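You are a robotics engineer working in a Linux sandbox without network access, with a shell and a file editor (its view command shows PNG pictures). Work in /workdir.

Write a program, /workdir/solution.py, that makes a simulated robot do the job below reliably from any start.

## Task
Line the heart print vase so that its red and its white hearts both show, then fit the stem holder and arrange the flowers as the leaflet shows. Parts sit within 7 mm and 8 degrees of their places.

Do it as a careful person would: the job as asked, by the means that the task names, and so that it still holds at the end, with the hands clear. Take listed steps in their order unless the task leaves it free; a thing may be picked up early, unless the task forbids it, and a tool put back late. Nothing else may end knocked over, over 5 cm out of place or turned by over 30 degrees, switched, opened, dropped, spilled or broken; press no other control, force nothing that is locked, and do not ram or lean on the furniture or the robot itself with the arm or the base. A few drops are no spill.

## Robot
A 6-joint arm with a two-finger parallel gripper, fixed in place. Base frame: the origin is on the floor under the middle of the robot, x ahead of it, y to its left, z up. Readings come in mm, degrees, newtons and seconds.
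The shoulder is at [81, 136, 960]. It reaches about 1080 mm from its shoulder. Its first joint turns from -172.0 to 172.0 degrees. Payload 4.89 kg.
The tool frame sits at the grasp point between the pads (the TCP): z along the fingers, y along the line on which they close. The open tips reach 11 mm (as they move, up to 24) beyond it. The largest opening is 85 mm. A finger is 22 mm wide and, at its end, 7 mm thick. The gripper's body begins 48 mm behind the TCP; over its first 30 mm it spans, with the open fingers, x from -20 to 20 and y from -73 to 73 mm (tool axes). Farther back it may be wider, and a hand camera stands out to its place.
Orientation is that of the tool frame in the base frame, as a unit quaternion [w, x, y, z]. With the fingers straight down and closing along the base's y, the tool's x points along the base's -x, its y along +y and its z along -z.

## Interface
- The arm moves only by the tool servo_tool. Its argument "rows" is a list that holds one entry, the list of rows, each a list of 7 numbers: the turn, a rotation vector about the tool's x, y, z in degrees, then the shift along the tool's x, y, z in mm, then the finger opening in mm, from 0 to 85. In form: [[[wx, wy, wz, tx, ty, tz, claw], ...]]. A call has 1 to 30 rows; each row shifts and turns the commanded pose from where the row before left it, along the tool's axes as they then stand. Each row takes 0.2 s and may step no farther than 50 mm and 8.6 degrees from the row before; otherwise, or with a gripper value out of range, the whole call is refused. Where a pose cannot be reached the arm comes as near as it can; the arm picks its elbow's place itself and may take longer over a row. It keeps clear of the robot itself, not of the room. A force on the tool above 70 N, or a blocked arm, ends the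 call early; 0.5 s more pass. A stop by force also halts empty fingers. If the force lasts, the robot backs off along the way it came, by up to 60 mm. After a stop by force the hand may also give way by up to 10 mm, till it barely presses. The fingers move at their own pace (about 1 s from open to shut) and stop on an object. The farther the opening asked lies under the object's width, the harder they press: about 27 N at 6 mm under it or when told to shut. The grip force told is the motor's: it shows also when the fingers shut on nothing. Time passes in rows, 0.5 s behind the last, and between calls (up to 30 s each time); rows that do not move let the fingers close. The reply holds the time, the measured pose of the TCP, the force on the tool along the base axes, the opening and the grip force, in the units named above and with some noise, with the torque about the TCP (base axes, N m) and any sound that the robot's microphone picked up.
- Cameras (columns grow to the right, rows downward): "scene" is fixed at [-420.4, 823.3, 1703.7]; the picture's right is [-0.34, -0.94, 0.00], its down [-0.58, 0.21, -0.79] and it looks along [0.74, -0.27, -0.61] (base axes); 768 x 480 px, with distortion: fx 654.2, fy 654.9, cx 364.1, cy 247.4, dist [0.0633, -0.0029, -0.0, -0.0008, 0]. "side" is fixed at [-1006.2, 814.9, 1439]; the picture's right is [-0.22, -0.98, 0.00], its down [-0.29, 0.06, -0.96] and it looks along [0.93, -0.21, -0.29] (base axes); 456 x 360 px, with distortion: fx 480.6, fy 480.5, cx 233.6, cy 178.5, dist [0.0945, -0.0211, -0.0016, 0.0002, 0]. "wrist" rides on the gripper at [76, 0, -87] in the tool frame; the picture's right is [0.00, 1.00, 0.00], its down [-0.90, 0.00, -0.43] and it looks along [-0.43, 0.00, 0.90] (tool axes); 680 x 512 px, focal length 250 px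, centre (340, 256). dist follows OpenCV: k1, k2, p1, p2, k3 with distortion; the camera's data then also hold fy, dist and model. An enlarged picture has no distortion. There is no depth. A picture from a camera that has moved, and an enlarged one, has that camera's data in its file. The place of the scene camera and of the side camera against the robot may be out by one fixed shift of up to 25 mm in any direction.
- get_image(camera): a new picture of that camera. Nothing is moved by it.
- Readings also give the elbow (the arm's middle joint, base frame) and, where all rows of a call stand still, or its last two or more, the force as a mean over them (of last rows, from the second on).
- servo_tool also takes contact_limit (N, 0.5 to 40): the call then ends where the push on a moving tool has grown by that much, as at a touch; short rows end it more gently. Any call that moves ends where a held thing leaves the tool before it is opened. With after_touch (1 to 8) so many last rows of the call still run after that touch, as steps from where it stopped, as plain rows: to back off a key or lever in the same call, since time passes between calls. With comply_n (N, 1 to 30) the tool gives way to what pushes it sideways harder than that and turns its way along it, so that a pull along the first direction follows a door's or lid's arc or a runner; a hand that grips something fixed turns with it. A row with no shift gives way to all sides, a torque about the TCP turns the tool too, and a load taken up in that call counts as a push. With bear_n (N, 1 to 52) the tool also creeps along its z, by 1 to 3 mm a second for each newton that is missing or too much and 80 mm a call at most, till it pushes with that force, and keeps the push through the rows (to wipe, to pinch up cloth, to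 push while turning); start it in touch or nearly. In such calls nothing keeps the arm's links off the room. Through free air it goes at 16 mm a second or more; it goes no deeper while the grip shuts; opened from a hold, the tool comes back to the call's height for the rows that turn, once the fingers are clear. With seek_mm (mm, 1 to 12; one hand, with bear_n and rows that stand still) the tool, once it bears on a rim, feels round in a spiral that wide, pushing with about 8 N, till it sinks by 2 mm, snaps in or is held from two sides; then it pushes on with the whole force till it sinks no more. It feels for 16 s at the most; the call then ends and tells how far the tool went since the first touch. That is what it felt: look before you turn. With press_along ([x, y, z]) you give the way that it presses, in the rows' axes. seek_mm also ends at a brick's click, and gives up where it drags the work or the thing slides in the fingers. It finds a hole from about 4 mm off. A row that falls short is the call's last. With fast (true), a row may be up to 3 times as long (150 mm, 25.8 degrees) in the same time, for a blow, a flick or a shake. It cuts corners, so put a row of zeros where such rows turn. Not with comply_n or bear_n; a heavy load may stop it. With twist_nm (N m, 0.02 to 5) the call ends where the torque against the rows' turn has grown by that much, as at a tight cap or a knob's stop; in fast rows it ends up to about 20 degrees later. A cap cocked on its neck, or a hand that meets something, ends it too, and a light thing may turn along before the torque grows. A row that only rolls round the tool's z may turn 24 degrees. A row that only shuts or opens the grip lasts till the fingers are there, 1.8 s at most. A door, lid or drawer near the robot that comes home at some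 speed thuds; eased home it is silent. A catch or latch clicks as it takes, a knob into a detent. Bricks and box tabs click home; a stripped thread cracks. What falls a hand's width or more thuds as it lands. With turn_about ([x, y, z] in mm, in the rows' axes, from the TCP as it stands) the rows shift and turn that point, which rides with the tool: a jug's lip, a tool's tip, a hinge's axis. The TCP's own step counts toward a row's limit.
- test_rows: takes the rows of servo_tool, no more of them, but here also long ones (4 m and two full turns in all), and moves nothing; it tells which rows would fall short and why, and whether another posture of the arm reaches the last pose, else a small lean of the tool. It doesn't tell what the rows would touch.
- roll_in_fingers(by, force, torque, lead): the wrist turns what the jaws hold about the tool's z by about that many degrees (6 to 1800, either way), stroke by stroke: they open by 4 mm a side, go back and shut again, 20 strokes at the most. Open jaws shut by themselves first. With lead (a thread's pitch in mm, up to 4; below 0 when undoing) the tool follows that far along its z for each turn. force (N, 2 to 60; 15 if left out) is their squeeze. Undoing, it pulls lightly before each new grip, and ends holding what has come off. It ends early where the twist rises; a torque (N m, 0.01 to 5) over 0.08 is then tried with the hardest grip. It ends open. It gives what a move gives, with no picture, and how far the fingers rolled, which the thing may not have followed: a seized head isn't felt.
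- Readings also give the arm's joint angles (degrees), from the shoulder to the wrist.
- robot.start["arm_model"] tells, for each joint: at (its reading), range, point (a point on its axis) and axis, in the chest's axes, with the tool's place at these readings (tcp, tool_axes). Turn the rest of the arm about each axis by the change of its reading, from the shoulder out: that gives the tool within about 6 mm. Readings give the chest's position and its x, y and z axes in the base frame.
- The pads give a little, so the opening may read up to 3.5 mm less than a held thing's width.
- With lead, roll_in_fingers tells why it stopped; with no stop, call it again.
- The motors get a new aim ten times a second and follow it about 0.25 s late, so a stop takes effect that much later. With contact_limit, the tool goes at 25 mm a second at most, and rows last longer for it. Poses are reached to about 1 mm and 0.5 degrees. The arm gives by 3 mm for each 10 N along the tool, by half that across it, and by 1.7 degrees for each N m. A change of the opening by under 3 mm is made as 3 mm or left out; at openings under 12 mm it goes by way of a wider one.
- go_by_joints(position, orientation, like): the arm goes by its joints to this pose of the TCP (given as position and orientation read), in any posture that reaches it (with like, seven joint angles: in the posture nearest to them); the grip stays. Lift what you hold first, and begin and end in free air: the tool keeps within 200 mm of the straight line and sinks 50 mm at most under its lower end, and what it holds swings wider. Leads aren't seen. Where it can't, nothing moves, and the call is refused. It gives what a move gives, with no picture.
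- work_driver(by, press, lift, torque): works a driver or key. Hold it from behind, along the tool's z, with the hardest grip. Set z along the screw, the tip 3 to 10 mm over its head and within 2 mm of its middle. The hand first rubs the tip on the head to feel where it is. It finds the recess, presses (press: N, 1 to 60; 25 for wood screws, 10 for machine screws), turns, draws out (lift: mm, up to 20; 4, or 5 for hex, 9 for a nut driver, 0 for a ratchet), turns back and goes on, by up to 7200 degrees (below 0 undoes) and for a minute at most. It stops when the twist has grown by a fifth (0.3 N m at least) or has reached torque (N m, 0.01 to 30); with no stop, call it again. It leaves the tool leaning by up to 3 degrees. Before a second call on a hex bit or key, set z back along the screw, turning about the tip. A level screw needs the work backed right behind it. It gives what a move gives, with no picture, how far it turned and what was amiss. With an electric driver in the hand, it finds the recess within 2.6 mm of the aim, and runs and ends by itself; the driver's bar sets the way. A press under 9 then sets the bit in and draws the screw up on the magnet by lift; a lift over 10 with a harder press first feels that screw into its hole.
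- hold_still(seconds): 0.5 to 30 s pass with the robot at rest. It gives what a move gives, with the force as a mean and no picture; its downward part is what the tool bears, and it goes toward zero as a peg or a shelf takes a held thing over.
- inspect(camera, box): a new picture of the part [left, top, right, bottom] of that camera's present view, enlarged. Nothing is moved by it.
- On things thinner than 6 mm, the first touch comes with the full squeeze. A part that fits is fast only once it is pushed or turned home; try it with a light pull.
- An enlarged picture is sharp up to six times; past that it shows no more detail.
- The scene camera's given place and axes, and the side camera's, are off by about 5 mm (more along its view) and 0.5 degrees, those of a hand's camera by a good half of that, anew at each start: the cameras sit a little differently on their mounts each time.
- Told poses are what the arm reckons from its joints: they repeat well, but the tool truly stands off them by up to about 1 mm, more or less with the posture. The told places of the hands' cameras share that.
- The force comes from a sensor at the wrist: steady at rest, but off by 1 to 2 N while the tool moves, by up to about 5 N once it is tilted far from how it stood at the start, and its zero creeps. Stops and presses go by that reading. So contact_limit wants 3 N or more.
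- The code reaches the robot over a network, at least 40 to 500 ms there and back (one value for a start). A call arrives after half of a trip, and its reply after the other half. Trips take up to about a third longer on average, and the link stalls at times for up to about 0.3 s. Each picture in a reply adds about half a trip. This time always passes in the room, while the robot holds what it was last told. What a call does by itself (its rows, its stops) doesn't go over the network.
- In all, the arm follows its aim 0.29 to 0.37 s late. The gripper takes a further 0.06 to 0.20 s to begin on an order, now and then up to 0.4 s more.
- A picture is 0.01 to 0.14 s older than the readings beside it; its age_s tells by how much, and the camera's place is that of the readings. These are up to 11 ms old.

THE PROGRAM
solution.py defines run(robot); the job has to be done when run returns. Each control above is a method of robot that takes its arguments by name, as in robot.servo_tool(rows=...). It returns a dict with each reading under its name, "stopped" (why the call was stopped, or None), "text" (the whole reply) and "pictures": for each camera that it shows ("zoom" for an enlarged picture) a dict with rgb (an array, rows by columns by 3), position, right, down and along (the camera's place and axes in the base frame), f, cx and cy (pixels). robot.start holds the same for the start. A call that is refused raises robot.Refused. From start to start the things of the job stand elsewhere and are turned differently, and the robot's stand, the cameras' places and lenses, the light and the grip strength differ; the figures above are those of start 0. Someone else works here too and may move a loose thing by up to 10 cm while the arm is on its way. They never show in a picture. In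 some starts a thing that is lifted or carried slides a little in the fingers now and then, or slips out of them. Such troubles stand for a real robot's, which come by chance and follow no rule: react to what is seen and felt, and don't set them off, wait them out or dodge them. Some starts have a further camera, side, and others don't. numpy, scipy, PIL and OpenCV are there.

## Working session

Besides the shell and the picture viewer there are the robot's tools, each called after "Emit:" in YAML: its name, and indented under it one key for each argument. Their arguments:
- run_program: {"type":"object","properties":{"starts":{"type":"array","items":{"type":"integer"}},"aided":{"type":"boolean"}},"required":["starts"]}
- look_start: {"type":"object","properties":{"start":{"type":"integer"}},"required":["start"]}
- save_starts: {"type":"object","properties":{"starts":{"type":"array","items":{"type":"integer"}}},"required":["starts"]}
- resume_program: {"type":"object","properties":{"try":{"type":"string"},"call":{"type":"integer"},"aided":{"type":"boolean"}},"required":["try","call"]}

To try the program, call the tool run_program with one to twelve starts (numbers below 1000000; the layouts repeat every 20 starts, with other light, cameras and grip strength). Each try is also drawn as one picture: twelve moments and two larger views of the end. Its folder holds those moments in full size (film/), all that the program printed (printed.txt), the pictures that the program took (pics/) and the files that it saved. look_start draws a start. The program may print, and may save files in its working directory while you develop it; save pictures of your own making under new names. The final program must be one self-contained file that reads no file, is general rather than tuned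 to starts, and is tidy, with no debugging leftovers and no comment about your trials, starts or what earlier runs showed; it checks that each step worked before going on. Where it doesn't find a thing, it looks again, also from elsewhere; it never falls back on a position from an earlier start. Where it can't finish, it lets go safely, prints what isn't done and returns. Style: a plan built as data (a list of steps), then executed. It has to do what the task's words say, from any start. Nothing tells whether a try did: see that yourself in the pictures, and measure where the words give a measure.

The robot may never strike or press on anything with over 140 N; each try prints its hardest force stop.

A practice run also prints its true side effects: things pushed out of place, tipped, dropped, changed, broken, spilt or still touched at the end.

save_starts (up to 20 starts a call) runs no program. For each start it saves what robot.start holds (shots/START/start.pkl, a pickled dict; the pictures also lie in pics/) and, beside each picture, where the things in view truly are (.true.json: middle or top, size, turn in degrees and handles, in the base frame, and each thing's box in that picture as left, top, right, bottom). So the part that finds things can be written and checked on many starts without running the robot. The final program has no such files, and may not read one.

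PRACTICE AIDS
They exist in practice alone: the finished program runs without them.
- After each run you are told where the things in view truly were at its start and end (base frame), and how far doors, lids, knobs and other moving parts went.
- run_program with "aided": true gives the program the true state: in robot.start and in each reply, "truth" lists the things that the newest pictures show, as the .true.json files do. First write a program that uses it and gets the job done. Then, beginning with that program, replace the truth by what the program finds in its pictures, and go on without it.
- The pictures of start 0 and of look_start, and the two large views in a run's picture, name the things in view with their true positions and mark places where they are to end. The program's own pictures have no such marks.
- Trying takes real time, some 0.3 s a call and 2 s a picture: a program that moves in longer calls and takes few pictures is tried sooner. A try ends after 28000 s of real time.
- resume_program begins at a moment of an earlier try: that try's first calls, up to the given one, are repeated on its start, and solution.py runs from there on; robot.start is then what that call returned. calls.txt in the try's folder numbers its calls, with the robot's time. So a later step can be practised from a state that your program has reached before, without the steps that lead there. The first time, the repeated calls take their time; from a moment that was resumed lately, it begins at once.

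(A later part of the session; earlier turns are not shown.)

```bash
cd /workdir && wc -l src/*.py && cat build.sh && cat src/a_base.py src/b_view.py
```

```text
  109 src/a_base.py
  171 src/b_view.py
  109 src/c_parts.py
  204 src/d_stems.py
  256 src/e_arm.py
  731 src/f_job.py
 1580 total
#!/bin/bash
# build.sh [dev]: joins the sources into solution.py
cd /workdir
python3 - "$@" <<'P'
import glob,sys
s='\n\n\n'.join(open(f).read().strip('\n') for f in sorted(glob.glob('src/*.py')))+'\n'
for extra in sys.argv[1:]: s+=open(f'dev/{extra}.py').read()
compile(s,'solution.py','exec'); open('solution.py','w').write(s); print(len(s.splitlines()),'lines')
P
"""Lines the heart print vase, fits the stem holder and arranges the flowers.

Everything is measured with the hand camera. Lengths are in mm, angles in degrees.
A pose is a pair (position, 3x3 axes) in the base frame unless it is said to be in
the hand.
"""
import contextlib
import copy
import itertools
from dataclasses import dataclass
from functools import partial

import cv2
import numpy as np
from scipy import ndimage
from scipy.optimize import least_squares, linear_sum_assignment
from scipy.spatial.transform import Rotation

UP = np.array([0.0, 0.0, 1.0])
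LEVEL = np.eye(3)

# ---------------------------------------------------------------- the kit

TABLE, TABLE_BEARING = 760.0, 50.0
BOARD_HEIGHT, BLOCK_HEIGHT, BLOCK_FLOOR = 8.0, 40.0, 3.0
VASE_RADIUS, VASE_BORE, VASE_HEIGHT, VASE_FLOOR = 42.5, 39.5, 145.0, 12.0
LIP_RADIUS, LIP_HEIGHT = 41.5, 145.8
LINER_RADIUS, LINER_HEIGHT = 37.4, 126.0
# The holder's origin is the middle of its flange's top face.
FLANGE_RADIUS, FLANGE_THICK, SHOULDER_THICK, HOLDER_DEPTH = 46.0, 6.0, 6.0, 36.0
SEAT = TABLE + VASE_HEIGHT + FLANGE_THICK
KNOB_RADIUS, KNOB_HEIGHT, KNOB_MOUTH = 11.0, 19.3, 4.0
HOLE_RING, HOLE_LEAN, HOLE_DEPTH, MIDDLE_DEPTH = 26.3, 18.0, 33.0, 38.0
MOUTH_RING, HOLE_MOUTH = 27.2, 4.5
ENGAGED = 9.0   # a stem whose tip is this deep is in its hole


# ---------------------------------------------------------------- geometry

def unit(v):
    v = np.asarray(v, float)
    return v / np.linalg.norm(v, axis=-1, keepdims=True)


def heading(angle):
    a = np.radians(angle)
    return np.stack([np.cos(a), np.sin(a), 0.0 * a], -1)


def bearing(v):
    return np.degrees(np.arctan2(v[1], v[0]))


def wrap(angle, period=360.0):
    return (angle + period / 2) % period - period / 2


def turn(vector):
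    return Rotation.from_rotvec(vector, degrees=True).as_matrix()


def turn_of(axes):
    return Rotation.from_matrix(axes).as_rotvec(degrees=True)


def angle_between(a, b):
    return np.degrees(np.arccos(np.clip(unit(a) @ unit(b), -1, 1)))


def frame(z, x):
    """Axes with the given z, and with x as near to the given one as can be."""
    z = unit(z)
    x = unit(x - z * (z @ x))
    return np.column_stack([x, np.cross(z, x), z])


def leaning(azimuth, tilt, axis=UP):
    """Tool axes that point down `axis`, tilted towards `azimuth`, the camera below."""
    ahead = frame(axis, heading(azimuth))[:, 0]
    t = np.radians(tilt)
    return frame(ahead * np.sin(t) - axis * np.cos(t), -ahead * np.cos(t) - axis * np.sin(t))


def compose(a, b):
    return a[0] + a[1] @ b[0], a[1] @ b[1]


def invert(a):
    return -a[1].T @ a[0], a[1].T


def shifted(pose, by):
    return pose[0] + by, pose[1]


def placed(pose, points):
    return pose[0] + np.asarray(points) @ pose[1].T


def between(a, b, shares):
    """Positions and axes along the straight way from pose a to pose b."""
    shares = np.asarray(shares)[:, None]
    return a[0] + shares * (b[0] - a[0]), turn(shares * turn_of(b[1] @ a[1].T)) @ a[1]


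def circle(radius, z=0.0, count=48):
    return radius * heading(np.arange(count) * 360.0 / count) + z * UP


# ---------------------------------------------------------------- pictures

class View:
    """A picture of the hand camera, with its mounting error taken out."""

    def __init__(self, picture, mount, tool):
        axes = np.column_stack([picture["right"], picture["down"], picture["along"]])
        self.told = np.array(picture["position"], float), Rotation.from_matrix(axes).as_matrix()
        self.tool = tool
        self.f = picture["f"]
        self.centre = np.array([picture["cx"], picture["cy"]]) - 0.5
        self.rgb = cv2.GaussianBlur(np.asarray(picture["rgb"], np.float32), (0, 0), 0.7)
        self.remount(mount)

    def remount(self, mount):
        self.eye, self.axes = compose(self.told, mount)

    def tinted(self, colour):
        """The same view, showing only how much each pixel looks like a colour."""
        other = copy.copy(self)
        other.rgb = np.dstack([50 + 50 * likeness(self.rgb, colour)] * 3)
        return other

    def project(self, points):
        local = (points - self.eye) @ self.axes
        return self.centre + self.f * local[..., :2] / np.maximum(local[..., 2:], 1.0)

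    def scale(self, point):
        """Pixels for each mm at a point."""
        return self.f / ((point - self.eye) @ self.axes[:, 2])

    def inside(self, pixels):
        height, width = self.rgb.shape[:2]
        return np.all((pixels > 1) & (pixels < [width - 2, height - 2]), axis=-1)

    def sample(self, pixels, image=None):
        image = self.rgb if image is None else image
        flat = pixels.reshape(-1, pixels.shape[-2], 2).astype(np.float32)
        out = cv2.remap(image, flat, None, cv2.INTER_LINEAR, borderMode=cv2.BORDER_REPLICATE)
        return out.reshape(pixels.shape[:-1] + image.shape[2:])


class Grid:
    """A square of level ground round a point, in which things are searched for."""

    def __init__(self, middle, half, step):
        self.step = step
        ticks = np.arange(-half, half + step / 2, step)
        x, y = np.meshgrid(middle[0] + ticks, middle[1] + ticks)
        self.points = np.stack([x, y, 0 * x], -1)

    def flatten(self, view, z, image=None):
        """The picture laid out on the plane at height z, and where it covers that plane."""
        pixels = view.project(self.points + z * UP)
        return view.sample(pixels, image), view.inside(pixels)

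    def ring_sum(self, field, radius, width, waves):
        """Mean of a complex field round a ring, weighted by exp(-i waves angle)."""
        size = int((radius + 3 * width) / self.step)
        y, x = np.mgrid[-size:size + 1, -size:size + 1] * self.step
        kernel = np.exp(-0.5 * ((np.hypot(x, y) - radius) / width) ** 2)
        kernel = kernel / kernel.sum() * np.exp(-1j * waves * np.arctan2(y, x))

        def correlate(a, b):
            return cv2.filter2D(np.float32(a), -1, np.float32(b), borderType=cv2.BORDER_CONSTANT)

        return (correlate(field.real, kernel.real) - correlate(field.imag, kernel.imag)
                + 1j * (correlate(field.real, kernel.imag) + correlate(field.imag, kernel.real)))

    def peaks(self, score, count, apart):
        """The best separate cells, as (row and column, ground point)."""
        tops = np.argwhere((score == ndimage.maximum_filter(score, int(2 * apart / self.step) | 1))
                           & (score > 0))
        order = np.argsort(-score[tuple(tops.T)])[:count]
        return [(tuple(tops[i]), self.points[tuple(tops[i])]) for i in order]


def rim_score(grid, view, z, radius):
    """How well edges follow a level circle of this radius and height, about each cell."""
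    flat, seen = grid.flatten(view, z)
    flat = np.log(flat + 25)
    slope = cv2.Sobel(flat, -1, 1, 0) + 1j * cv2.Sobel(flat, -1, 0, 1)
    field = (slope ** 2).mean(-1) * seen
    field /= np.abs(field) + 0.05
    return grid.ring_sum(field, radius, max(1.2, grid.step), 2).real


def outline(view, pose, cloud, count):
    """Points and tangents along the outline of a convex body, in the body's frame."""
    pixels = view.project(placed(pose, cloud))
    order = cv2.convexHull(pixels.astype(np.float32), returnPoints=False)[:, 0]
    order = np.append(order, order[0])
    along = np.append(0, np.cumsum(np.linalg.norm(np.diff(pixels[order], axis=0), axis=1)))
    stations = np.linspace(0, along[-1], count, endpoint=False)
    side = np.searchsorted(along, stations, "right") - 1
    sides = cloud[order[side + 1]] - cloud[order[side]]
    share = (stations - along[side]) / (along[side + 1] - along[side])
    return cloud[order[side]] + share[:, None] * sides, unit(sides)


def ring_edge(radius, centre, count):
    points = circle(radius, 0, count)
    return points + centre, unit(np.cross(UP, points))


def join_edges(edges):
    return tuple(np.concatenate(column) for column in zip(*edges))


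def match_edges(view, pose, edges, reach):
    """For each model point the nearest clear edge across it, within `reach` mm.

    Gives the points, the edges' pixels, the normals, and which points found an edge.
    """
    points, tangents = edges
    pixels = view.project(placed(pose, points))
    keep = view.inside(pixels)
    points, pixels = points[keep], pixels[keep]
    if len(points) == 0:
        return points, pixels, pixels, np.zeros(0, bool)
    along = unit(view.project(placed(pose, points + 0.2 * tangents[keep])) - pixels)
    normals = along[:, ::-1] * [1, -1]
    span = max(2.5, reach * view.scale(placed(pose, points.mean(0))))
    steps = np.arange(-span - 1, span + 1.01, 0.5)
    line = pixels[:, None] + steps[:, None] * normals[:, None]
    profile = np.log(sum(view.sample(line + k * along[:, None]) for k in (-1.2, 0, 1.2)) / 3 + 30)
    strength = np.linalg.norm(profile[:, 4:] - profile[:, :-4], axis=-1)
    steps = steps[2:-2]
    middle = strength[:, 1:-1]
    crest = (middle >= strength[:, :-2]) & (middle > strength[:, 2:]) & (middle > 0.035)
    worth = crest * np.minimum(middle, 0.2) * np.exp(-(steps[1:-1] / span) ** 2)
    rows, best = np.arange(len(points)), worth.argmax(1) + 1
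    a, b, c = (strength[rows, best + k] for k in (-1, 0, 1))
    offset = steps[best] + 0.25 * np.clip((a - c) / np.minimum(a - 2 * b + c, -1e-6), -1, 1)
    return points, pixels + offset[:, None] * normals, normals, worth.max(1) > 0


def misfit(view, pose, match):
    """Distances in mm between matched edges and the model."""
    points, pixels, normals, found = match
    points = placed(pose, points)
    return (((view.project(points) - pixels) * normals).sum(1) / view.scale(points))[found]


def moved(pose, delta):
    return pose[0] + delta[:3], turn(delta[3:]) @ pose[1]


def fit(views, model, pose, slack, reaches=(4, 2.5, 1.5, 1, 0.7)):
    """Fits a model's edges to pictures.

    `slack` is how far the pose may be expected to be off: three shifts, three turns.
    Gives the pose and the share of the model's points that lie on an edge.
    """
    slack, delta = np.asarray(slack, float), np.zeros(6)
    for reach in reaches:
        now = moved(pose, delta * slack)
        matches = [match_edges(v, now, model(v, now), reach) for v in views]

        def residuals(d):
            trial = moved(pose, d * slack)
            gaps = np.concatenate([misfit(v, trial, m) for v, m in zip(views, matches)])
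            return np.append(np.sign(gaps) * np.sqrt(np.log1p((4 * gaps / reach) ** 2)), d)

        delta = least_squares(residuals, delta, max_nfev=12).x
    pose = moved(pose, delta * slack)
    good = sum((np.abs(misfit(v, pose, m)) < max(0.4, 0.8 / v.scale(pose[0]))).sum()
               for v, m in zip(views, matches))
    return pose, good / max(60, sum(len(m[0]) for m in matches))
```

```bash
cd /workdir && cat src/c_parts.py src/d_stems.py
```

```text
# ---------------------------------------------------------------- vase, liner and holder

def vase_edges(view, pose):
    """The vase's origin is the middle of its rim."""
    return join_edges([ring_edge(VASE_RADIUS, 0 * UP, 90), ring_edge(VASE_BORE, 0 * UP, 90)])


def lip_centre(view, rim):
    """The middle of the vase's rim from the dark line on its near lip, and how clear that line is."""
    middles = Grid(rim, 6, 0.2).points + (TABLE + LIP_HEIGHT) * UP
    rays = heading(bearing(view.eye - rim) + np.arange(-84, 85, 3))
    grey = np.log(view.rgb.mean(2) + 20)
    inner, line, outer = (view.sample(view.project(middles[..., None, :] + radius * rays), grey)
                          for radius in LIP_RADIUS + np.array([-1.5, 0, 1.5]))
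    darker = (np.clip(np.minimum(inner, outer) - line, -0.1, 0.4)
              + 0.25 * np.clip(inner + outer - 2 * line, -0.1, 0.8))
    score = ndimage.gaussian_filter(darker.mean(-1), 1)
    best = np.unravel_index(score.argmax(), score.shape)
    return np.append(middles[best][:2], TABLE + VASE_HEIGHT), score[best]


def heart_print(view, rims):
    """The share of small red specks on a vase whose rim would have its middle at each point."""
    r, g, b = np.moveaxis(view.rgb + 4, -1, 0)
    size = int(15 * view.scale(np.reshape(rims, (-1, 3)).mean(0))) | 1
    specks = ramp(cv2.morphologyEx((r - 1.3 * np.maximum(g, b)) / (r + 30), cv2.MORPH_TOPHAT,
                                   np.ones((size, size), np.uint8)), 0.08, 0.2)
    specks = cv2.blur(specks, (size, size))
    spots = [view.project(rims + point) for z in (-130, -100, -70) for point in circle(20, z, 5)]
    return np.mean([np.minimum(view.sample(spot, specks), 0.3) * view.inside(spot) for spot in spots], 0)


def vase_guesses(grid, views, z, count):
    rim = sum(rim_score(grid, v, z, VASE_RADIUS - 1.5) for v in views)
    hearts = np.mean([heart_print(v, grid.points + z * UP) for v in views], 0)
    return [(point + z * UP, LEVEL) for _, point in grid.peaks(rim * hearts ** 2, count, 25)]


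def liner_outline(view, pose, width=2 * LINER_RADIUS):
    """The liner's origin is the middle of its upper rim; a grip narrows it along its y."""
    cloud = np.vstack([circle(LINER_RADIUS, 0, 90), circle(LINER_RADIUS, -LINER_HEIGHT, 90)])
    return outline(view, pose, cloud * [1, width / (2 * LINER_RADIUS), 1], 160)


def liner_edges(view, pose, width=2 * LINER_RADIUS):
    rim, tangents = ring_edge(LINER_RADIUS, 0 * UP, 60)
    return join_edges([liner_outline(view, pose, width),
                       (rim * [1, width / (2 * LINER_RADIUS), 1], tangents)])


def holder_edges(view, pose):
    flange = np.vstack([circle(FLANGE_RADIUS - inset, z, 72)
                        for inset, z in ((2, 0), (0.6, -0.6), (0, -2), (0, -FLANGE_THICK))])
    mouths = join_edges([ring_edge(HOLE_MOUTH, centre, 16) for centre in circle(MOUTH_RING, 0, 8)])
    knob = np.vstack([circle(KNOB_RADIUS + 1, 0, 24), circle(KNOB_RADIUS + 1, KNOB_HEIGHT, 24)])
    cover = cv2.convexHull(view.project(placed(pose, knob)).astype(np.float32))
    clear = np.array([cv2.pointPolygonTest(cover, tuple(pixel), False) < 0
                      for pixel in view.project(placed(pose, mouths[0]))])
    return join_edges([(mouths[0][clear], mouths[1][clear]), outline(view, pose, flange, 72),
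                       ring_edge(KNOB_MOUTH, KNOB_HEIGHT * UP, 16)])


def hole_pattern(grid, view, z):
    """Strength and phase of a ring of eight dark holes about each cell."""
    grey = view.rgb.mean(2)
    size = int(13 * view.scale(grid.points.mean((0, 1)) + z * UP)) | 1
    around = cv2.morphologyEx(grey, cv2.MORPH_CLOSE,
                              cv2.getStructuringElement(cv2.MORPH_ELLIPSE, (size, size)))
    dark, seen = grid.flatten(view, z, np.minimum((around - grey) / (around + 20), 0.3))
    return grid.ring_sum(dark * seen + 0j, HOLE_RING, 2.5, 8)


def holder_guesses(grid, views, z, count):
    holes = sum(hole_pattern(grid, v, z) for v in views)
    rim = sum(rim_score(grid, v, z - 2, FLANGE_RADIUS) for v in views)
    score = np.abs(holes) * ndimage.maximum_filter(np.maximum(rim, 0), int(4 / grid.step) | 1)
    return [(point + z * UP, turn(UP * -np.degrees(np.angle(holes[cell])) / 8))
            for cell, point in grid.peaks(score, count, 30)]


def rim_guesses(grid, views, z, radius, count):
    score = sum(rim_score(grid, v, z, radius) for v in views)
    return [(point + z * UP, LEVEL) for _, point in grid.peaks(score, count, 25)]


def calibrate(views, holder):
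    """The camera's mounting error and the holder's pose, from several views of the holder."""
    apart = [fit([v], holder_edges, holder_guesses(Grid(holder[0], 70, 0.7), [v], holder[0][2], 1)[0],
                 (5, 5, 5, 1, 1, 5))[0] for v in views]
    matches = []
    for view, pose in zip(views, apart):
        steps = np.round(turn_of(holder[1] @ pose[1].T)[2] / 45)
        pose = pose[0], pose[1] @ turn(45 * steps * UP)
        matches.append(match_edges(view, pose, holder_edges(view, pose), 0.7))

    def unpack(x):
        return (x[:3], turn(x[3:6])), (holder[0] + x[6:9], turn(x[9] * UP) @ holder[1])

    def residuals(x):
        mount, pose = unpack(x)
        for view in views:
            view.remount(mount)
        gaps = np.concatenate([misfit(v, pose, m) for v, m in zip(views, matches)])
        return np.concatenate([0.1 * gaps / 0.4, x[:3] / 3, x[3:6] / 0.3, [x[8] / 3]])

    best = least_squares(residuals, np.zeros(10), loss="soft_l1")
    return *unpack(best.x), np.median(np.abs(residuals(best.x)[:-7])) * 4


# ---------------------------------------------------------------- flowers and heart pick

@dataclass(frozen=True)
class Kind:
    name: str
    colour: str
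    length: float       # from the stem's tip to the top of the head
    neck: float         # from the tip to where the head's colour begins
    collar: float       # the radius there
    head: float         # half the head's width
    squeeze: float      # the opening that holds it
    hold: float = 12.0  # how far below its top it is held
    stem_colour: str = "green"

    @property
    def bare(self):
        return self.length - 58


ROSE = Kind("red rose", "red", 169.0, 137.7, 10.3, 19.0, 24.0)
PINK_BUD = Kind("pink rosebud", "pink", 135.0, 107.5, 8.5, 15.5, 20.0)
WHITE_BUD = Kind("white rosebud", "white", 135.0, 107.5, 8.5, 15.5, 20.0)
HEART = Kind("heart pick", "red", 201.0, 160.5, 4.0, 25.0, 44.0, 15.0, "pale")
BUNCH = [HEART] + 2 * [WHITE_BUD] + 2 * [PINK_BUD] + 4 * [ROSE]
BLOCK_HOLES = np.array([[x, y, 0.0] for y in (-62, 0, 62) for x in (-75, 0, 75)])


def ramp(value, low, high):
    return np.clip((value - low) / (high - low), 0, 1)


def greenness(rgb):
    r, g, b = np.moveaxis(rgb + 4, -1, 0)
    return 1 - np.maximum(r, b) / g


def likeness(rgb, colour):
    """How much each pixel looks like a colour, from 0 to 1."""
    r, g, b = np.moveaxis(rgb + 4, -1, 0)
    if colour == "green":
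        return ramp(greenness(rgb), 0.08, 0.22)
    if colour == "red":
        return ramp(g / r, 0.42, 0.3)
    if colour == "pink":
        return ramp(g / r, 0.3, 0.4) * ramp(r * b / g ** 2, 1.15, 1.35)
    low, high = np.minimum(np.minimum(r, g), b), np.maximum(np.maximum(r, g), b)
    if colour == "white":
        return ramp(low / high, 0.6, 0.75)
    return ramp(low, 20, 120)


def head_points(kind):
    """Points well inside the head; a stem's origin is its tip, and z runs up the stem."""
    if kind is HEART:
        return np.array([[0, 0, kind.length - drop] for drop in (12, 18, 24, 30)], float)
    return np.vstack([circle(7, kind.length - drop, 3) for drop in (11, 22)])


def head_colour(view, pose, kind):
    """A white head takes on the hue of what lights it, so it is told by not being red or pink."""
    rgb = view.sample(view.project(placed(pose, head_points(kind))))
    shares = {"red": likeness(rgb, "red").mean(), "pink": likeness(rgb, "pink").mean(), "white": 0.3}
    return max(shares, key=shares.get)


def standing_scores(grid, views):
    """For each kind, how much it seems to stand upright in the block at each cell."""
    floor = TABLE + BLOCK_FLOOR

    def swept(view, colour, points):
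        image = likeness(view.rgb, colour)
        return np.mean([view.sample(view.project(grid.points + point), image)
                        * view.inside(view.project(grid.points + point)) for point in points], 0)

    bare = [z * UP for z in TABLE + BLOCK_HEIGHT + np.arange(3, 50, 9)]
    stem = np.mean([swept(v, "green", bare) for v in views], 0)
    scores = {}
    for kind in set(BUNCH):
        heads = [swept(v, kind.colour, head_points(kind) + floor * UP) for v in views]
        scores[kind] = np.min(heads, 0) ** 2 if kind is HEART else stem * np.mean(heads, 0)
    return scores


def find_block(grid, views, kinds=None, yaws=range(-90, 90, 2)):
    """The block's pose at its holes' floor, the kinds in its holes, and each hole's score.

    `kinds` maps the numbers of the filled holes to their kinds, where these are known.
    """
    scores = {kind: cv2.blur(cv2.dilate(np.float32(score), np.ones((3, 3))), (3, 3))
              for kind, score in standing_scores(grid, views).items()}
    anything = np.max(list(scores.values()), 0)
    maps = ({hole: scores[kind] for hole, kind in kinds.items()} if kinds
            else dict.fromkeys(range(len(BLOCK_HOLES)), anything))

    def from_middle(score, offset):
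        shift = np.column_stack([np.eye(2), -offset[:2] / grid.step])
        return cv2.warpAffine(score, shift, score.shape[::-1])

    def best_at(yaw):
        offsets = BLOCK_HOLES @ turn(yaw * UP).T
        total = sum(from_middle(score, offsets[hole]) for hole, score in maps.items())
        return total.max(), yaw, np.unravel_index(total.argmax(), total.shape)

    _, yaw, cell = max(map(best_at, yaws), key=lambda found: found[0])
    pose = grid.points[cell] + (TABLE + BLOCK_FLOOR) * UP, turn(yaw * UP)
    table = np.array([[from_middle(scores[kind], offset)[cell] for kind in BUNCH]
                      for offset in BLOCK_HOLES @ pose[1].T])
    if not kinds:
        kinds = {hole: BUNCH[i] for hole, i in zip(*linear_sum_assignment(-table))}
    return pose, kinds, {hole: table[hole, BUNCH.index(kind)] for hole, kind in kinds.items()}


def heart_body():
    """The puffed heart on top of its stick."""
    u = np.radians(np.arange(-80, 130, 7))
    lobe = np.column_stack([10.6 + 13.6 * np.cos(u) + 2.5 * np.sin(u), 0 * u, 1 + 15.4 * np.sin(u)])
    rim = np.vstack([lobe, lobe * [-1, 1, 1], [[0, 0, -27.8]]])
    return np.vstack([rim * np.cos(w) + [0, 7.9 * np.sin(w), HEART.length - 17.5]
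                      for w in np.radians(np.arange(-75, 76, 15))])


def heart_edges(view, pose):
    points, tangents = outline(view, pose, heart_body(), 90)
    out = np.abs(points[:, 0])
    keep = (out > 14) | ((out > 4) & (points[:, 2] < HEART.length - 25))
    return points[keep], tangents[keep]


def fit_heart(view, pose):
    """The upright heart's pose, and the share of its outline that is seen."""
    fits = []
    for rise, yaw in itertools.product((0, -4, 4), (0, -15, 15)):
        guess = pose[0] + rise * UP, pose[1] @ turn(yaw * UP)
        fits.append(fit([view], heart_edges, guess, (1.5, 1.5, 1, 1.5, 1.5, 15), (6, 4, 2.5, 1.5, 1)))
        if fits[-1][1] > 0.93:
            break
    return max(fits, key=lambda found: found[1])


def trace(view, stem, kind, end, swing):
    """Follows a stem from its neck to where it ends in the picture.

    `end` is how far from the tip it should end, `swing` how far that end may be off.
    Gives the end and the neck, both on the plane through the supposed stem that faces
    the camera, and the share of the stem that was seen.
    """
    tip, axis = stem[0], stem[1][:, 2]
    side = unit(np.cross(axis, view.eye - tip))
    step, last = 0.25, kind.bare if kind.stem_colour == "green" else end + 60
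    along = np.arange(end - 1.7 * swing - 5, last, step)
    across = np.arange(-swing - 12, swing + 12.01, step)
    rgb = view.sample(view.project(tip + along[:, None, None] * axis + across[:, None] * side))
    strip = likeness(rgb, kind.stem_colour)
    if kind.stem_colour == "green":     # light from warm surroundings dulls the green
        green = greenness(rgb)
        beside = np.percentile(green, 70, axis=1, keepdims=True)
        strip = np.maximum(strip, ramp(green, -0.15, -0.03) * ramp(green - beside, 0.1, 0.22))
    core = ndimage.uniform_filter1d(strip, 15, axis=1)
    ridge = core - 0.5 * (np.roll(core, 16, 1) + np.roll(core, -16, 1))

    def columns(at_end, at_head, rows):
        share = (along[rows] - end) / (kind.length - kind.hold - end)
        offsets = np.multiply.outer(at_end, 1 - share) + np.multiply.outer(at_head, share)
        return np.clip(np.round((offsets - across[0]) / step).astype(int), 0, len(across) - 1)

    at_end, at_head = np.meshgrid(np.arange(-swing, swing + 0.1, step), np.arange(-5, 5.1, step))
    rows = np.flatnonzero(along > end + 3)[::5]
    score = ridge[rows, columns(at_end, at_head, rows)].mean(-1)
    best = np.unravel_index(ndimage.gaussian_filter(score, 1).argmax(), score.shape)
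    at_end, at_head = at_end[best], at_head[best]

    rows = np.arange(len(along))
    line = columns(at_end, at_head, rows)
    middle = ndimage.uniform_filter1d(strip, 7, axis=1)[rows, line]
    level = np.percentile(middle[along > end], 75 if kind.stem_colour == "green" else 30)
    on = np.minimum(middle, level) * (ridge[rows, line] > 0.05 * level)
    gain = on - 0.5 * level
    first = np.cumsum(np.where((gain < 0) & (along > end + swing + 4), 0.05 * gain, gain)).argmin()
    seen = float(np.mean(on[first:] > max(0.5 * level, 0.2))) * (0 < first < len(along) - 80)
    head = tip + (kind.length - kind.hold) * axis + at_head * side
    return tip + along[first] * axis + across[line[first]] * side, head, seen


def ray_to_plane(view, point, origin, normal):
    ray = point - view.eye
    return view.eye + ray * ((origin - view.eye) @ normal) / (ray @ normal)


def ray_to_sphere(view, point, centre, radius):
    """The far point where the line of sight through `point` meets a sphere."""
    ray = unit(point - view.eye)
    nearest = view.eye + ray * ((centre - view.eye) @ ray)
    return nearest + ray * np.sqrt(max(radius ** 2 - np.sum((nearest - centre) ** 2), 0))


def neck_shift(view, tip, axis, kind):
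    """How much farther up a supposed stem than expected its colour gives way to the head's."""
    side, sight = unit(np.cross(axis, view.eye - tip)), unit(view.eye - tip - kind.neck * axis)
    hidden = kind.collar * (sight @ axis) / np.linalg.norm(np.cross(sight, axis))
    shifts = np.arange(-18, 18, 0.2)
    points = tip + (kind.neck - hidden + shifts)[:, None] * axis
    rgb = view.sample(view.project(points[:, None] + np.linspace(-1.2, 1.2, 9)[:, None] * side)).mean(1)
    hue = np.clip(np.log((rgb[:, 1] + 4) / (rgb[:, 0] + 4)), -0.7, 0.7)
    return shifts[ndimage.gaussian_filter1d(hue, 4, order=1).argmin()]
```

```bash
cd /workdir && cat src/e_arm.py
```

```text
# ---------------------------------------------------------------- the arm

class Trouble(Exception):
    """Something did not go as it should; the step may be tried again."""


class Slipped(Trouble):
    """The held thing has left the fingers."""


def apart(a, b):
    """About how far the hand and its load move between two poses."""
    return np.linalg.norm(a[0] - b[0]) + 100 * np.linalg.norm(a[1] - b[1])


def finger_reach(opening):
    """How far the finger tips stand beyond the tool's origin."""
    return np.interp(opening, [20, 40, 60, 75, 85], [24, 23, 20, 15.5, 11])


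def hand_boxes(opening):
    """Fingers, body, wrist and camera as boxes in the hand, for y >= 0: low and high corners."""
    tip, y = finger_reach(opening), opening / 2
    return np.array([
        [(-11, y, tip - 38), (11, y + 8, tip)],
        [(-14, y, tip - 52), (14, y + 22, tip - 37)],
        [(-20, -70, -65), (20, y / 2 + 48, tip - 46)],
        [(-20, -70, -92), (20, 68, -52)],
        [(-38, -70, -170), (38, 42, -98)],
        [(-60, -70, -300), (60, 60, -170)],
        [(-55, -70, -123), (-30, 14, -81)],
        [(64, -70, -118), (100, 14, -82)],
        [(36, -70, -128), (70, 7, -100)]], np.float32).transpose(1, 0, 2)


NO_BALLS = np.zeros((0, 4))


def balls(points, radius):
    points = np.reshape(points, (-1, 3))
    return np.column_stack([points, np.full(len(points), radius)])


def balls_at(pose, shape):
    return np.column_stack([placed(pose, shape[:, :3]), shape[:, 3]])


def tube_balls(radius, height):
    """A cylinder that hangs from its origin."""
    return np.vstack([balls(circle(radius - 7, z, 16), 8) for z in (-6, 6 - height)]
                     + [balls(circle(radius / 2.2, -7, 6), 8)]
                     + [balls(z * UP, radius) for z in np.arange(-radius, radius - height, -25)])


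def holder_balls():
    return np.vstack([balls(circle(41, -4, 16), 6), balls(circle(22, -7, 8), 8),
                      balls(circle(27, 8 - HOLDER_DEPTH, 12), 9), balls(9 * UP, 13)])


def stem_balls(kind):
    stick = balls(np.arange(2, kind.length - 30, 9)[:, None] * UP, 2.5)
    if kind is HEART:
        lobes = [[x, 0, kind.length - drop]
                 for x, drop in ((15, 12), (-15, 12), (0, 15), (8, 24), (-8, 24), (0, 33))]
        return np.vstack([stick, balls(lobes, 10)])
    return np.vstack([stick, balls((kind.length - kind.head + 3) * UP, kind.head),
                      balls((kind.length - 30) * UP, 11)])


def room(positions, axes, opening, obstacles, held=NO_BALLS):
    """For each pose of the tool, the least distance from the hand and its load to the obstacles."""
    near = np.linalg.norm(obstacles[:, None, :3] - positions[::3], axis=-1).min(1) < 360
    obstacles = obstacles[near]
    local = np.float32((obstacles[:, :3] - positions[:, None]) @ axes)[:, :, None]
    to_load = np.linalg.norm(local - np.float32(held[:, :3]), axis=-1) - held[:, 3]
    local[..., 1] = np.abs(local[..., 1])
    low, high = hand_boxes(opening)
    outside = np.maximum(low - local, local - high)
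    to_hand = np.linalg.norm(np.maximum(outside, 0), axis=-1) + np.minimum(outside.max(-1), 0)
    gaps = np.concatenate([to_hand, to_load], -1).min(-1) - obstacles[:, 3]
    return gaps.min(-1, initial=100.0)


def lowest(positions, axes, opening, held=NO_BALLS):
    """For each pose of the tool, the height of the lowest point of the hand and its load."""
    low, high = hand_boxes(opening)
    up = axes[:, 2]
    hand = np.minimum(up[:, None, ::2] * low[:, ::2], up[:, None, ::2] * high[:, ::2]).sum(-1)
    hand -= np.abs(up[:, 1:2]) * high[:, 1]
    load = up @ held[:, :3].T - held[:, 3]
    return positions[:, 2] + np.hstack([hand, load]).min(1)


class Arm:
    """Straight moves, the grip and the hand camera."""

    def __init__(self, robot):
        self.robot = robot
        self.opening = 85.0
        self.mount = np.zeros(3), LEVEL
        self.read(robot.start)
        picture = robot.get_image(camera="wrist")["pictures"]["wrist"]
        self.lens = View(picture, self.mount, self.pose)
        self.camera = compose(invert(self.pose), self.lens.told)
        model = robot.start["arm_model"]
        point, axis = np.array(model["point"], float), np.array(model["axis"], float)
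        self.shoulder = point[0] + robot.start["chest position"]
        self.side_step = (point[6] - point[0]) @ axis[1]
        self.wrist_length = abs((point[6] - point[4]) @ axis[5])
        self.tool_length = abs((model["tcp"] - point[5]) @ axis[6])
        self.length = sum(np.linalg.norm(np.cross(point[b] - point[a], axis[1]))
                          for a, b in ((1, 3), (3, 4)))

    def read(self, reply):
        w, x, y, z = reply["orientation"]
        self.pose = np.array(reply["position"], float), Rotation.from_quat([x, y, z, w]).as_matrix()
        self.gap, self.force = reply["finger_gap"], np.array(reply["force"], float)

    def spare_reach(self, positions, axes):
        """How much farther the arm could stretch at each pose; below zero where it can't go."""
        wrist = positions - self.tool_length * axes[..., 2] - self.shoulder
        out = np.maximum(np.hypot(wrist[..., 0], wrist[..., 1]), self.side_step + 1)
        side = heading(90 + np.degrees(np.arctan2(wrist[..., 1], wrist[..., 0])
                                       - np.arcsin(self.side_step / out)))
        link = unit(np.cross(axes[..., 2], side))
        stretch = np.linalg.norm(wrist - self.side_step * side - self.wrist_length * link, axis=-1)
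        sound = (np.abs((axes[..., 2] * side).sum(-1)) < 0.95) & ((axes[..., 0] * link).sum(-1) < 0.97)
        return np.where(sound, self.length - stretch, -100.0)

    def send(self, rows, **options):
        """Runs rows, and tells whether they ended at a touch."""
        for first in range(0, len(rows), 30):
            batch = [[*map(float, row), float(self.opening)] for row in rows[first:first + 30]]
            reply = self.robot.servo_tool(rows=[batch], **options)
            self.read(reply)
            stopped = reply["stopped"]
            if stopped and "left the tool" in stopped:
                raise Slipped("it slipped out of the fingers")
            if stopped and options:
                return True
            if stopped or any(name.startswith("out of reach") for name in reply):
                raise Trouble(f"the arm did not get there ({stopped or 'out of reach'})")
        return False

    def move(self, *poses, step=40.0, **options):
        rows, at = [], self.pose
        for pose in poses:
            count = int(max(np.linalg.norm(pose[0] - at[0]) / step,
                            np.linalg.norm(turn_of(pose[1] @ at[1].T)) / 7)) + 1
            for after in zip(*between(at, pose, np.arange(1, count + 1) / count)):
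                shift, axes = compose(invert(at), after)
                rows.append([*turn_of(axes), *shift])
                at = after
        return self.send(rows, **options)

    def shift(self, by, **options):
        return self.move(shifted(self.pose, by), **options)

    def feel(self, by, force=3.0, step=4.0):
        """Shifts gently, and tells whether something was touched on the way."""
        return self.shift(by, step=step, contact_limit=force)

    def settle(self, pose, point=(0, 0, 0)):
        """Goes to a pose so that a point of the hand ends as near to its place as can be."""
        for _ in range(2):
            if np.linalg.norm(turn_of(pose[1] @ self.pose[1].T)) > 0.7:
                self.move(pose, step=20)
        for near in (0.6, 0.7, 0.8, 1.0):
            error = placed(pose, point) - placed(self.pose, point)
            if np.linalg.norm(error) < near:
                break
            self.shift(error, step=20)

    def grip(self, opening):
        self.opening = min(opening, 85.0)
        for _ in range(3):
            with contextlib.suppress(Slipped):
                self.send([np.zeros(6)] * 3)
                return

    def eye_pose(self, tool):
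        return compose(compose(tool, self.camera), self.mount)

    def look(self, points):
        """An enlarged picture of the part of the hand camera's view that holds the points."""
        self.lens.eye, self.lens.axes = self.eye_pose(self.pose)
        whole = np.array(self.lens.rgb.shape[1::-1])
        pixels = np.clip(self.lens.project(points), 0, whole)
        low, high = pixels.min(0), pixels.max(0)
        size = whole * np.clip(((high - low) / whole).max(), 1 / 6, 1)
        corner = np.clip((low + high - size) / 2, 0, whole - size)
        box = [int(round(edge)) for edge in (*corner, *(corner + size))]
        picture = self.robot.inspect(camera="wrist", box=box)["pictures"]["zoom"]
        return View(picture, self.mount, self.pose)

    def viewpoint(self, target, azimuth, tilt, distance, aside):
        """The tool's pose from which the camera has the target well clear of the fingers."""
        axes = leaning(azimuth, tilt)
        sight = unit(axes @ self.camera[1] @ [aside, -0.12, 1])
        return target - distance * sight - axes @ self.camera[0], axes

    def route(self, goal, obstacles, held):
        """Poses to pass on a short, clear way to the goal, found by growing ways from both ends."""
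        def leeway(way):
            return np.minimum(room(*way, self.opening, obstacles, held),
                              lowest(*way, self.opening, held) - TABLE - BLOCK_HEIGHT)

        def clear(a, b):
            way = between(a, b, np.linspace(0, 1, int(apart(a, b) / 9) + 2))
            needed = np.min([np.minimum(margin, gap - 1 + 0.2 * np.linalg.norm(way[0] - end, axis=1))
                             for end, gap in zip(ends[0], gaps)], 0)
            return (self.spare_reach(*way).min() >= least_reach
                    and all((leeway((way[0][k::-step], way[1][k::-step])) >= needed[k::-step]).all()
                            for k, step in ((-1, 5), (-1, 1))))

        def wander(pose, other):
            out = heading(bearing(pose[0]))
            spread = random.choice((15, 35, 70))
            axes = between(pose, other, [random.choice((0, 0, 0.3, 1))])[1][0]
            return (pose[0] + spread * (random.normal(size=3) + 0.5 * UP),
                    turn(np.cross(out, UP) * random.choice((0, 0, spread / 4))) @ axes)

        def shortened(way):
            way = [way[0]] + [pose for a, b in itertools.pairwise(way)
                              for pose in zip(*between(a, b, [0.25, 0.5, 0.75, 1]))]
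            kept, at = [way[0]], 0
            while at < len(way) - 1:
                at = next((k for k in range(len(way) - 1, at + 1, -1) if clear(way[at], way[k])), at + 1)
                kept.append(way[at])
            return kept

        start, random = self.pose, np.random.default_rng(0)
        ends = between(start, goal, [0, 1])
        gaps, least_reach = leeway(ends), min(8.0, self.spare_reach(*ends).min() - 1)
        if self.spare_reach(*goal) < -5:
            raise Trouble("that is out of reach")
        trees, found = ([[start]], [[goal]]), []
        for count in range(3000):
            margin = max(5.0, 18 - count / 60) if not found else margin
            if count == 0 and clear(start, goal):
                return [goal]
            mine, theirs = trees[count % 2], trees[1 - count % 2]
            way = mine[random.integers(len(mine))]
            pose = wander(way[-1], theirs[0][0])
            if not (clear(pose, pose) and clear(way[-1], pose)):
                continue
            mine.append(way + [pose])
            other = min(theirs, key=lambda w: apart(w[-1], pose))
            if clear(pose, other[-1]):
                whole = mine[-1] + other[::-1]
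                found.append(shortened(whole[::-1] if count % 2 else whole))
            if len(found) == 4:
                break
        if not found:
            raise Trouble("no clear way was found")
        return min(found, key=lambda way: sum(apart(a, b) for a, b in itertools.pairwise(way)))[1:]
```

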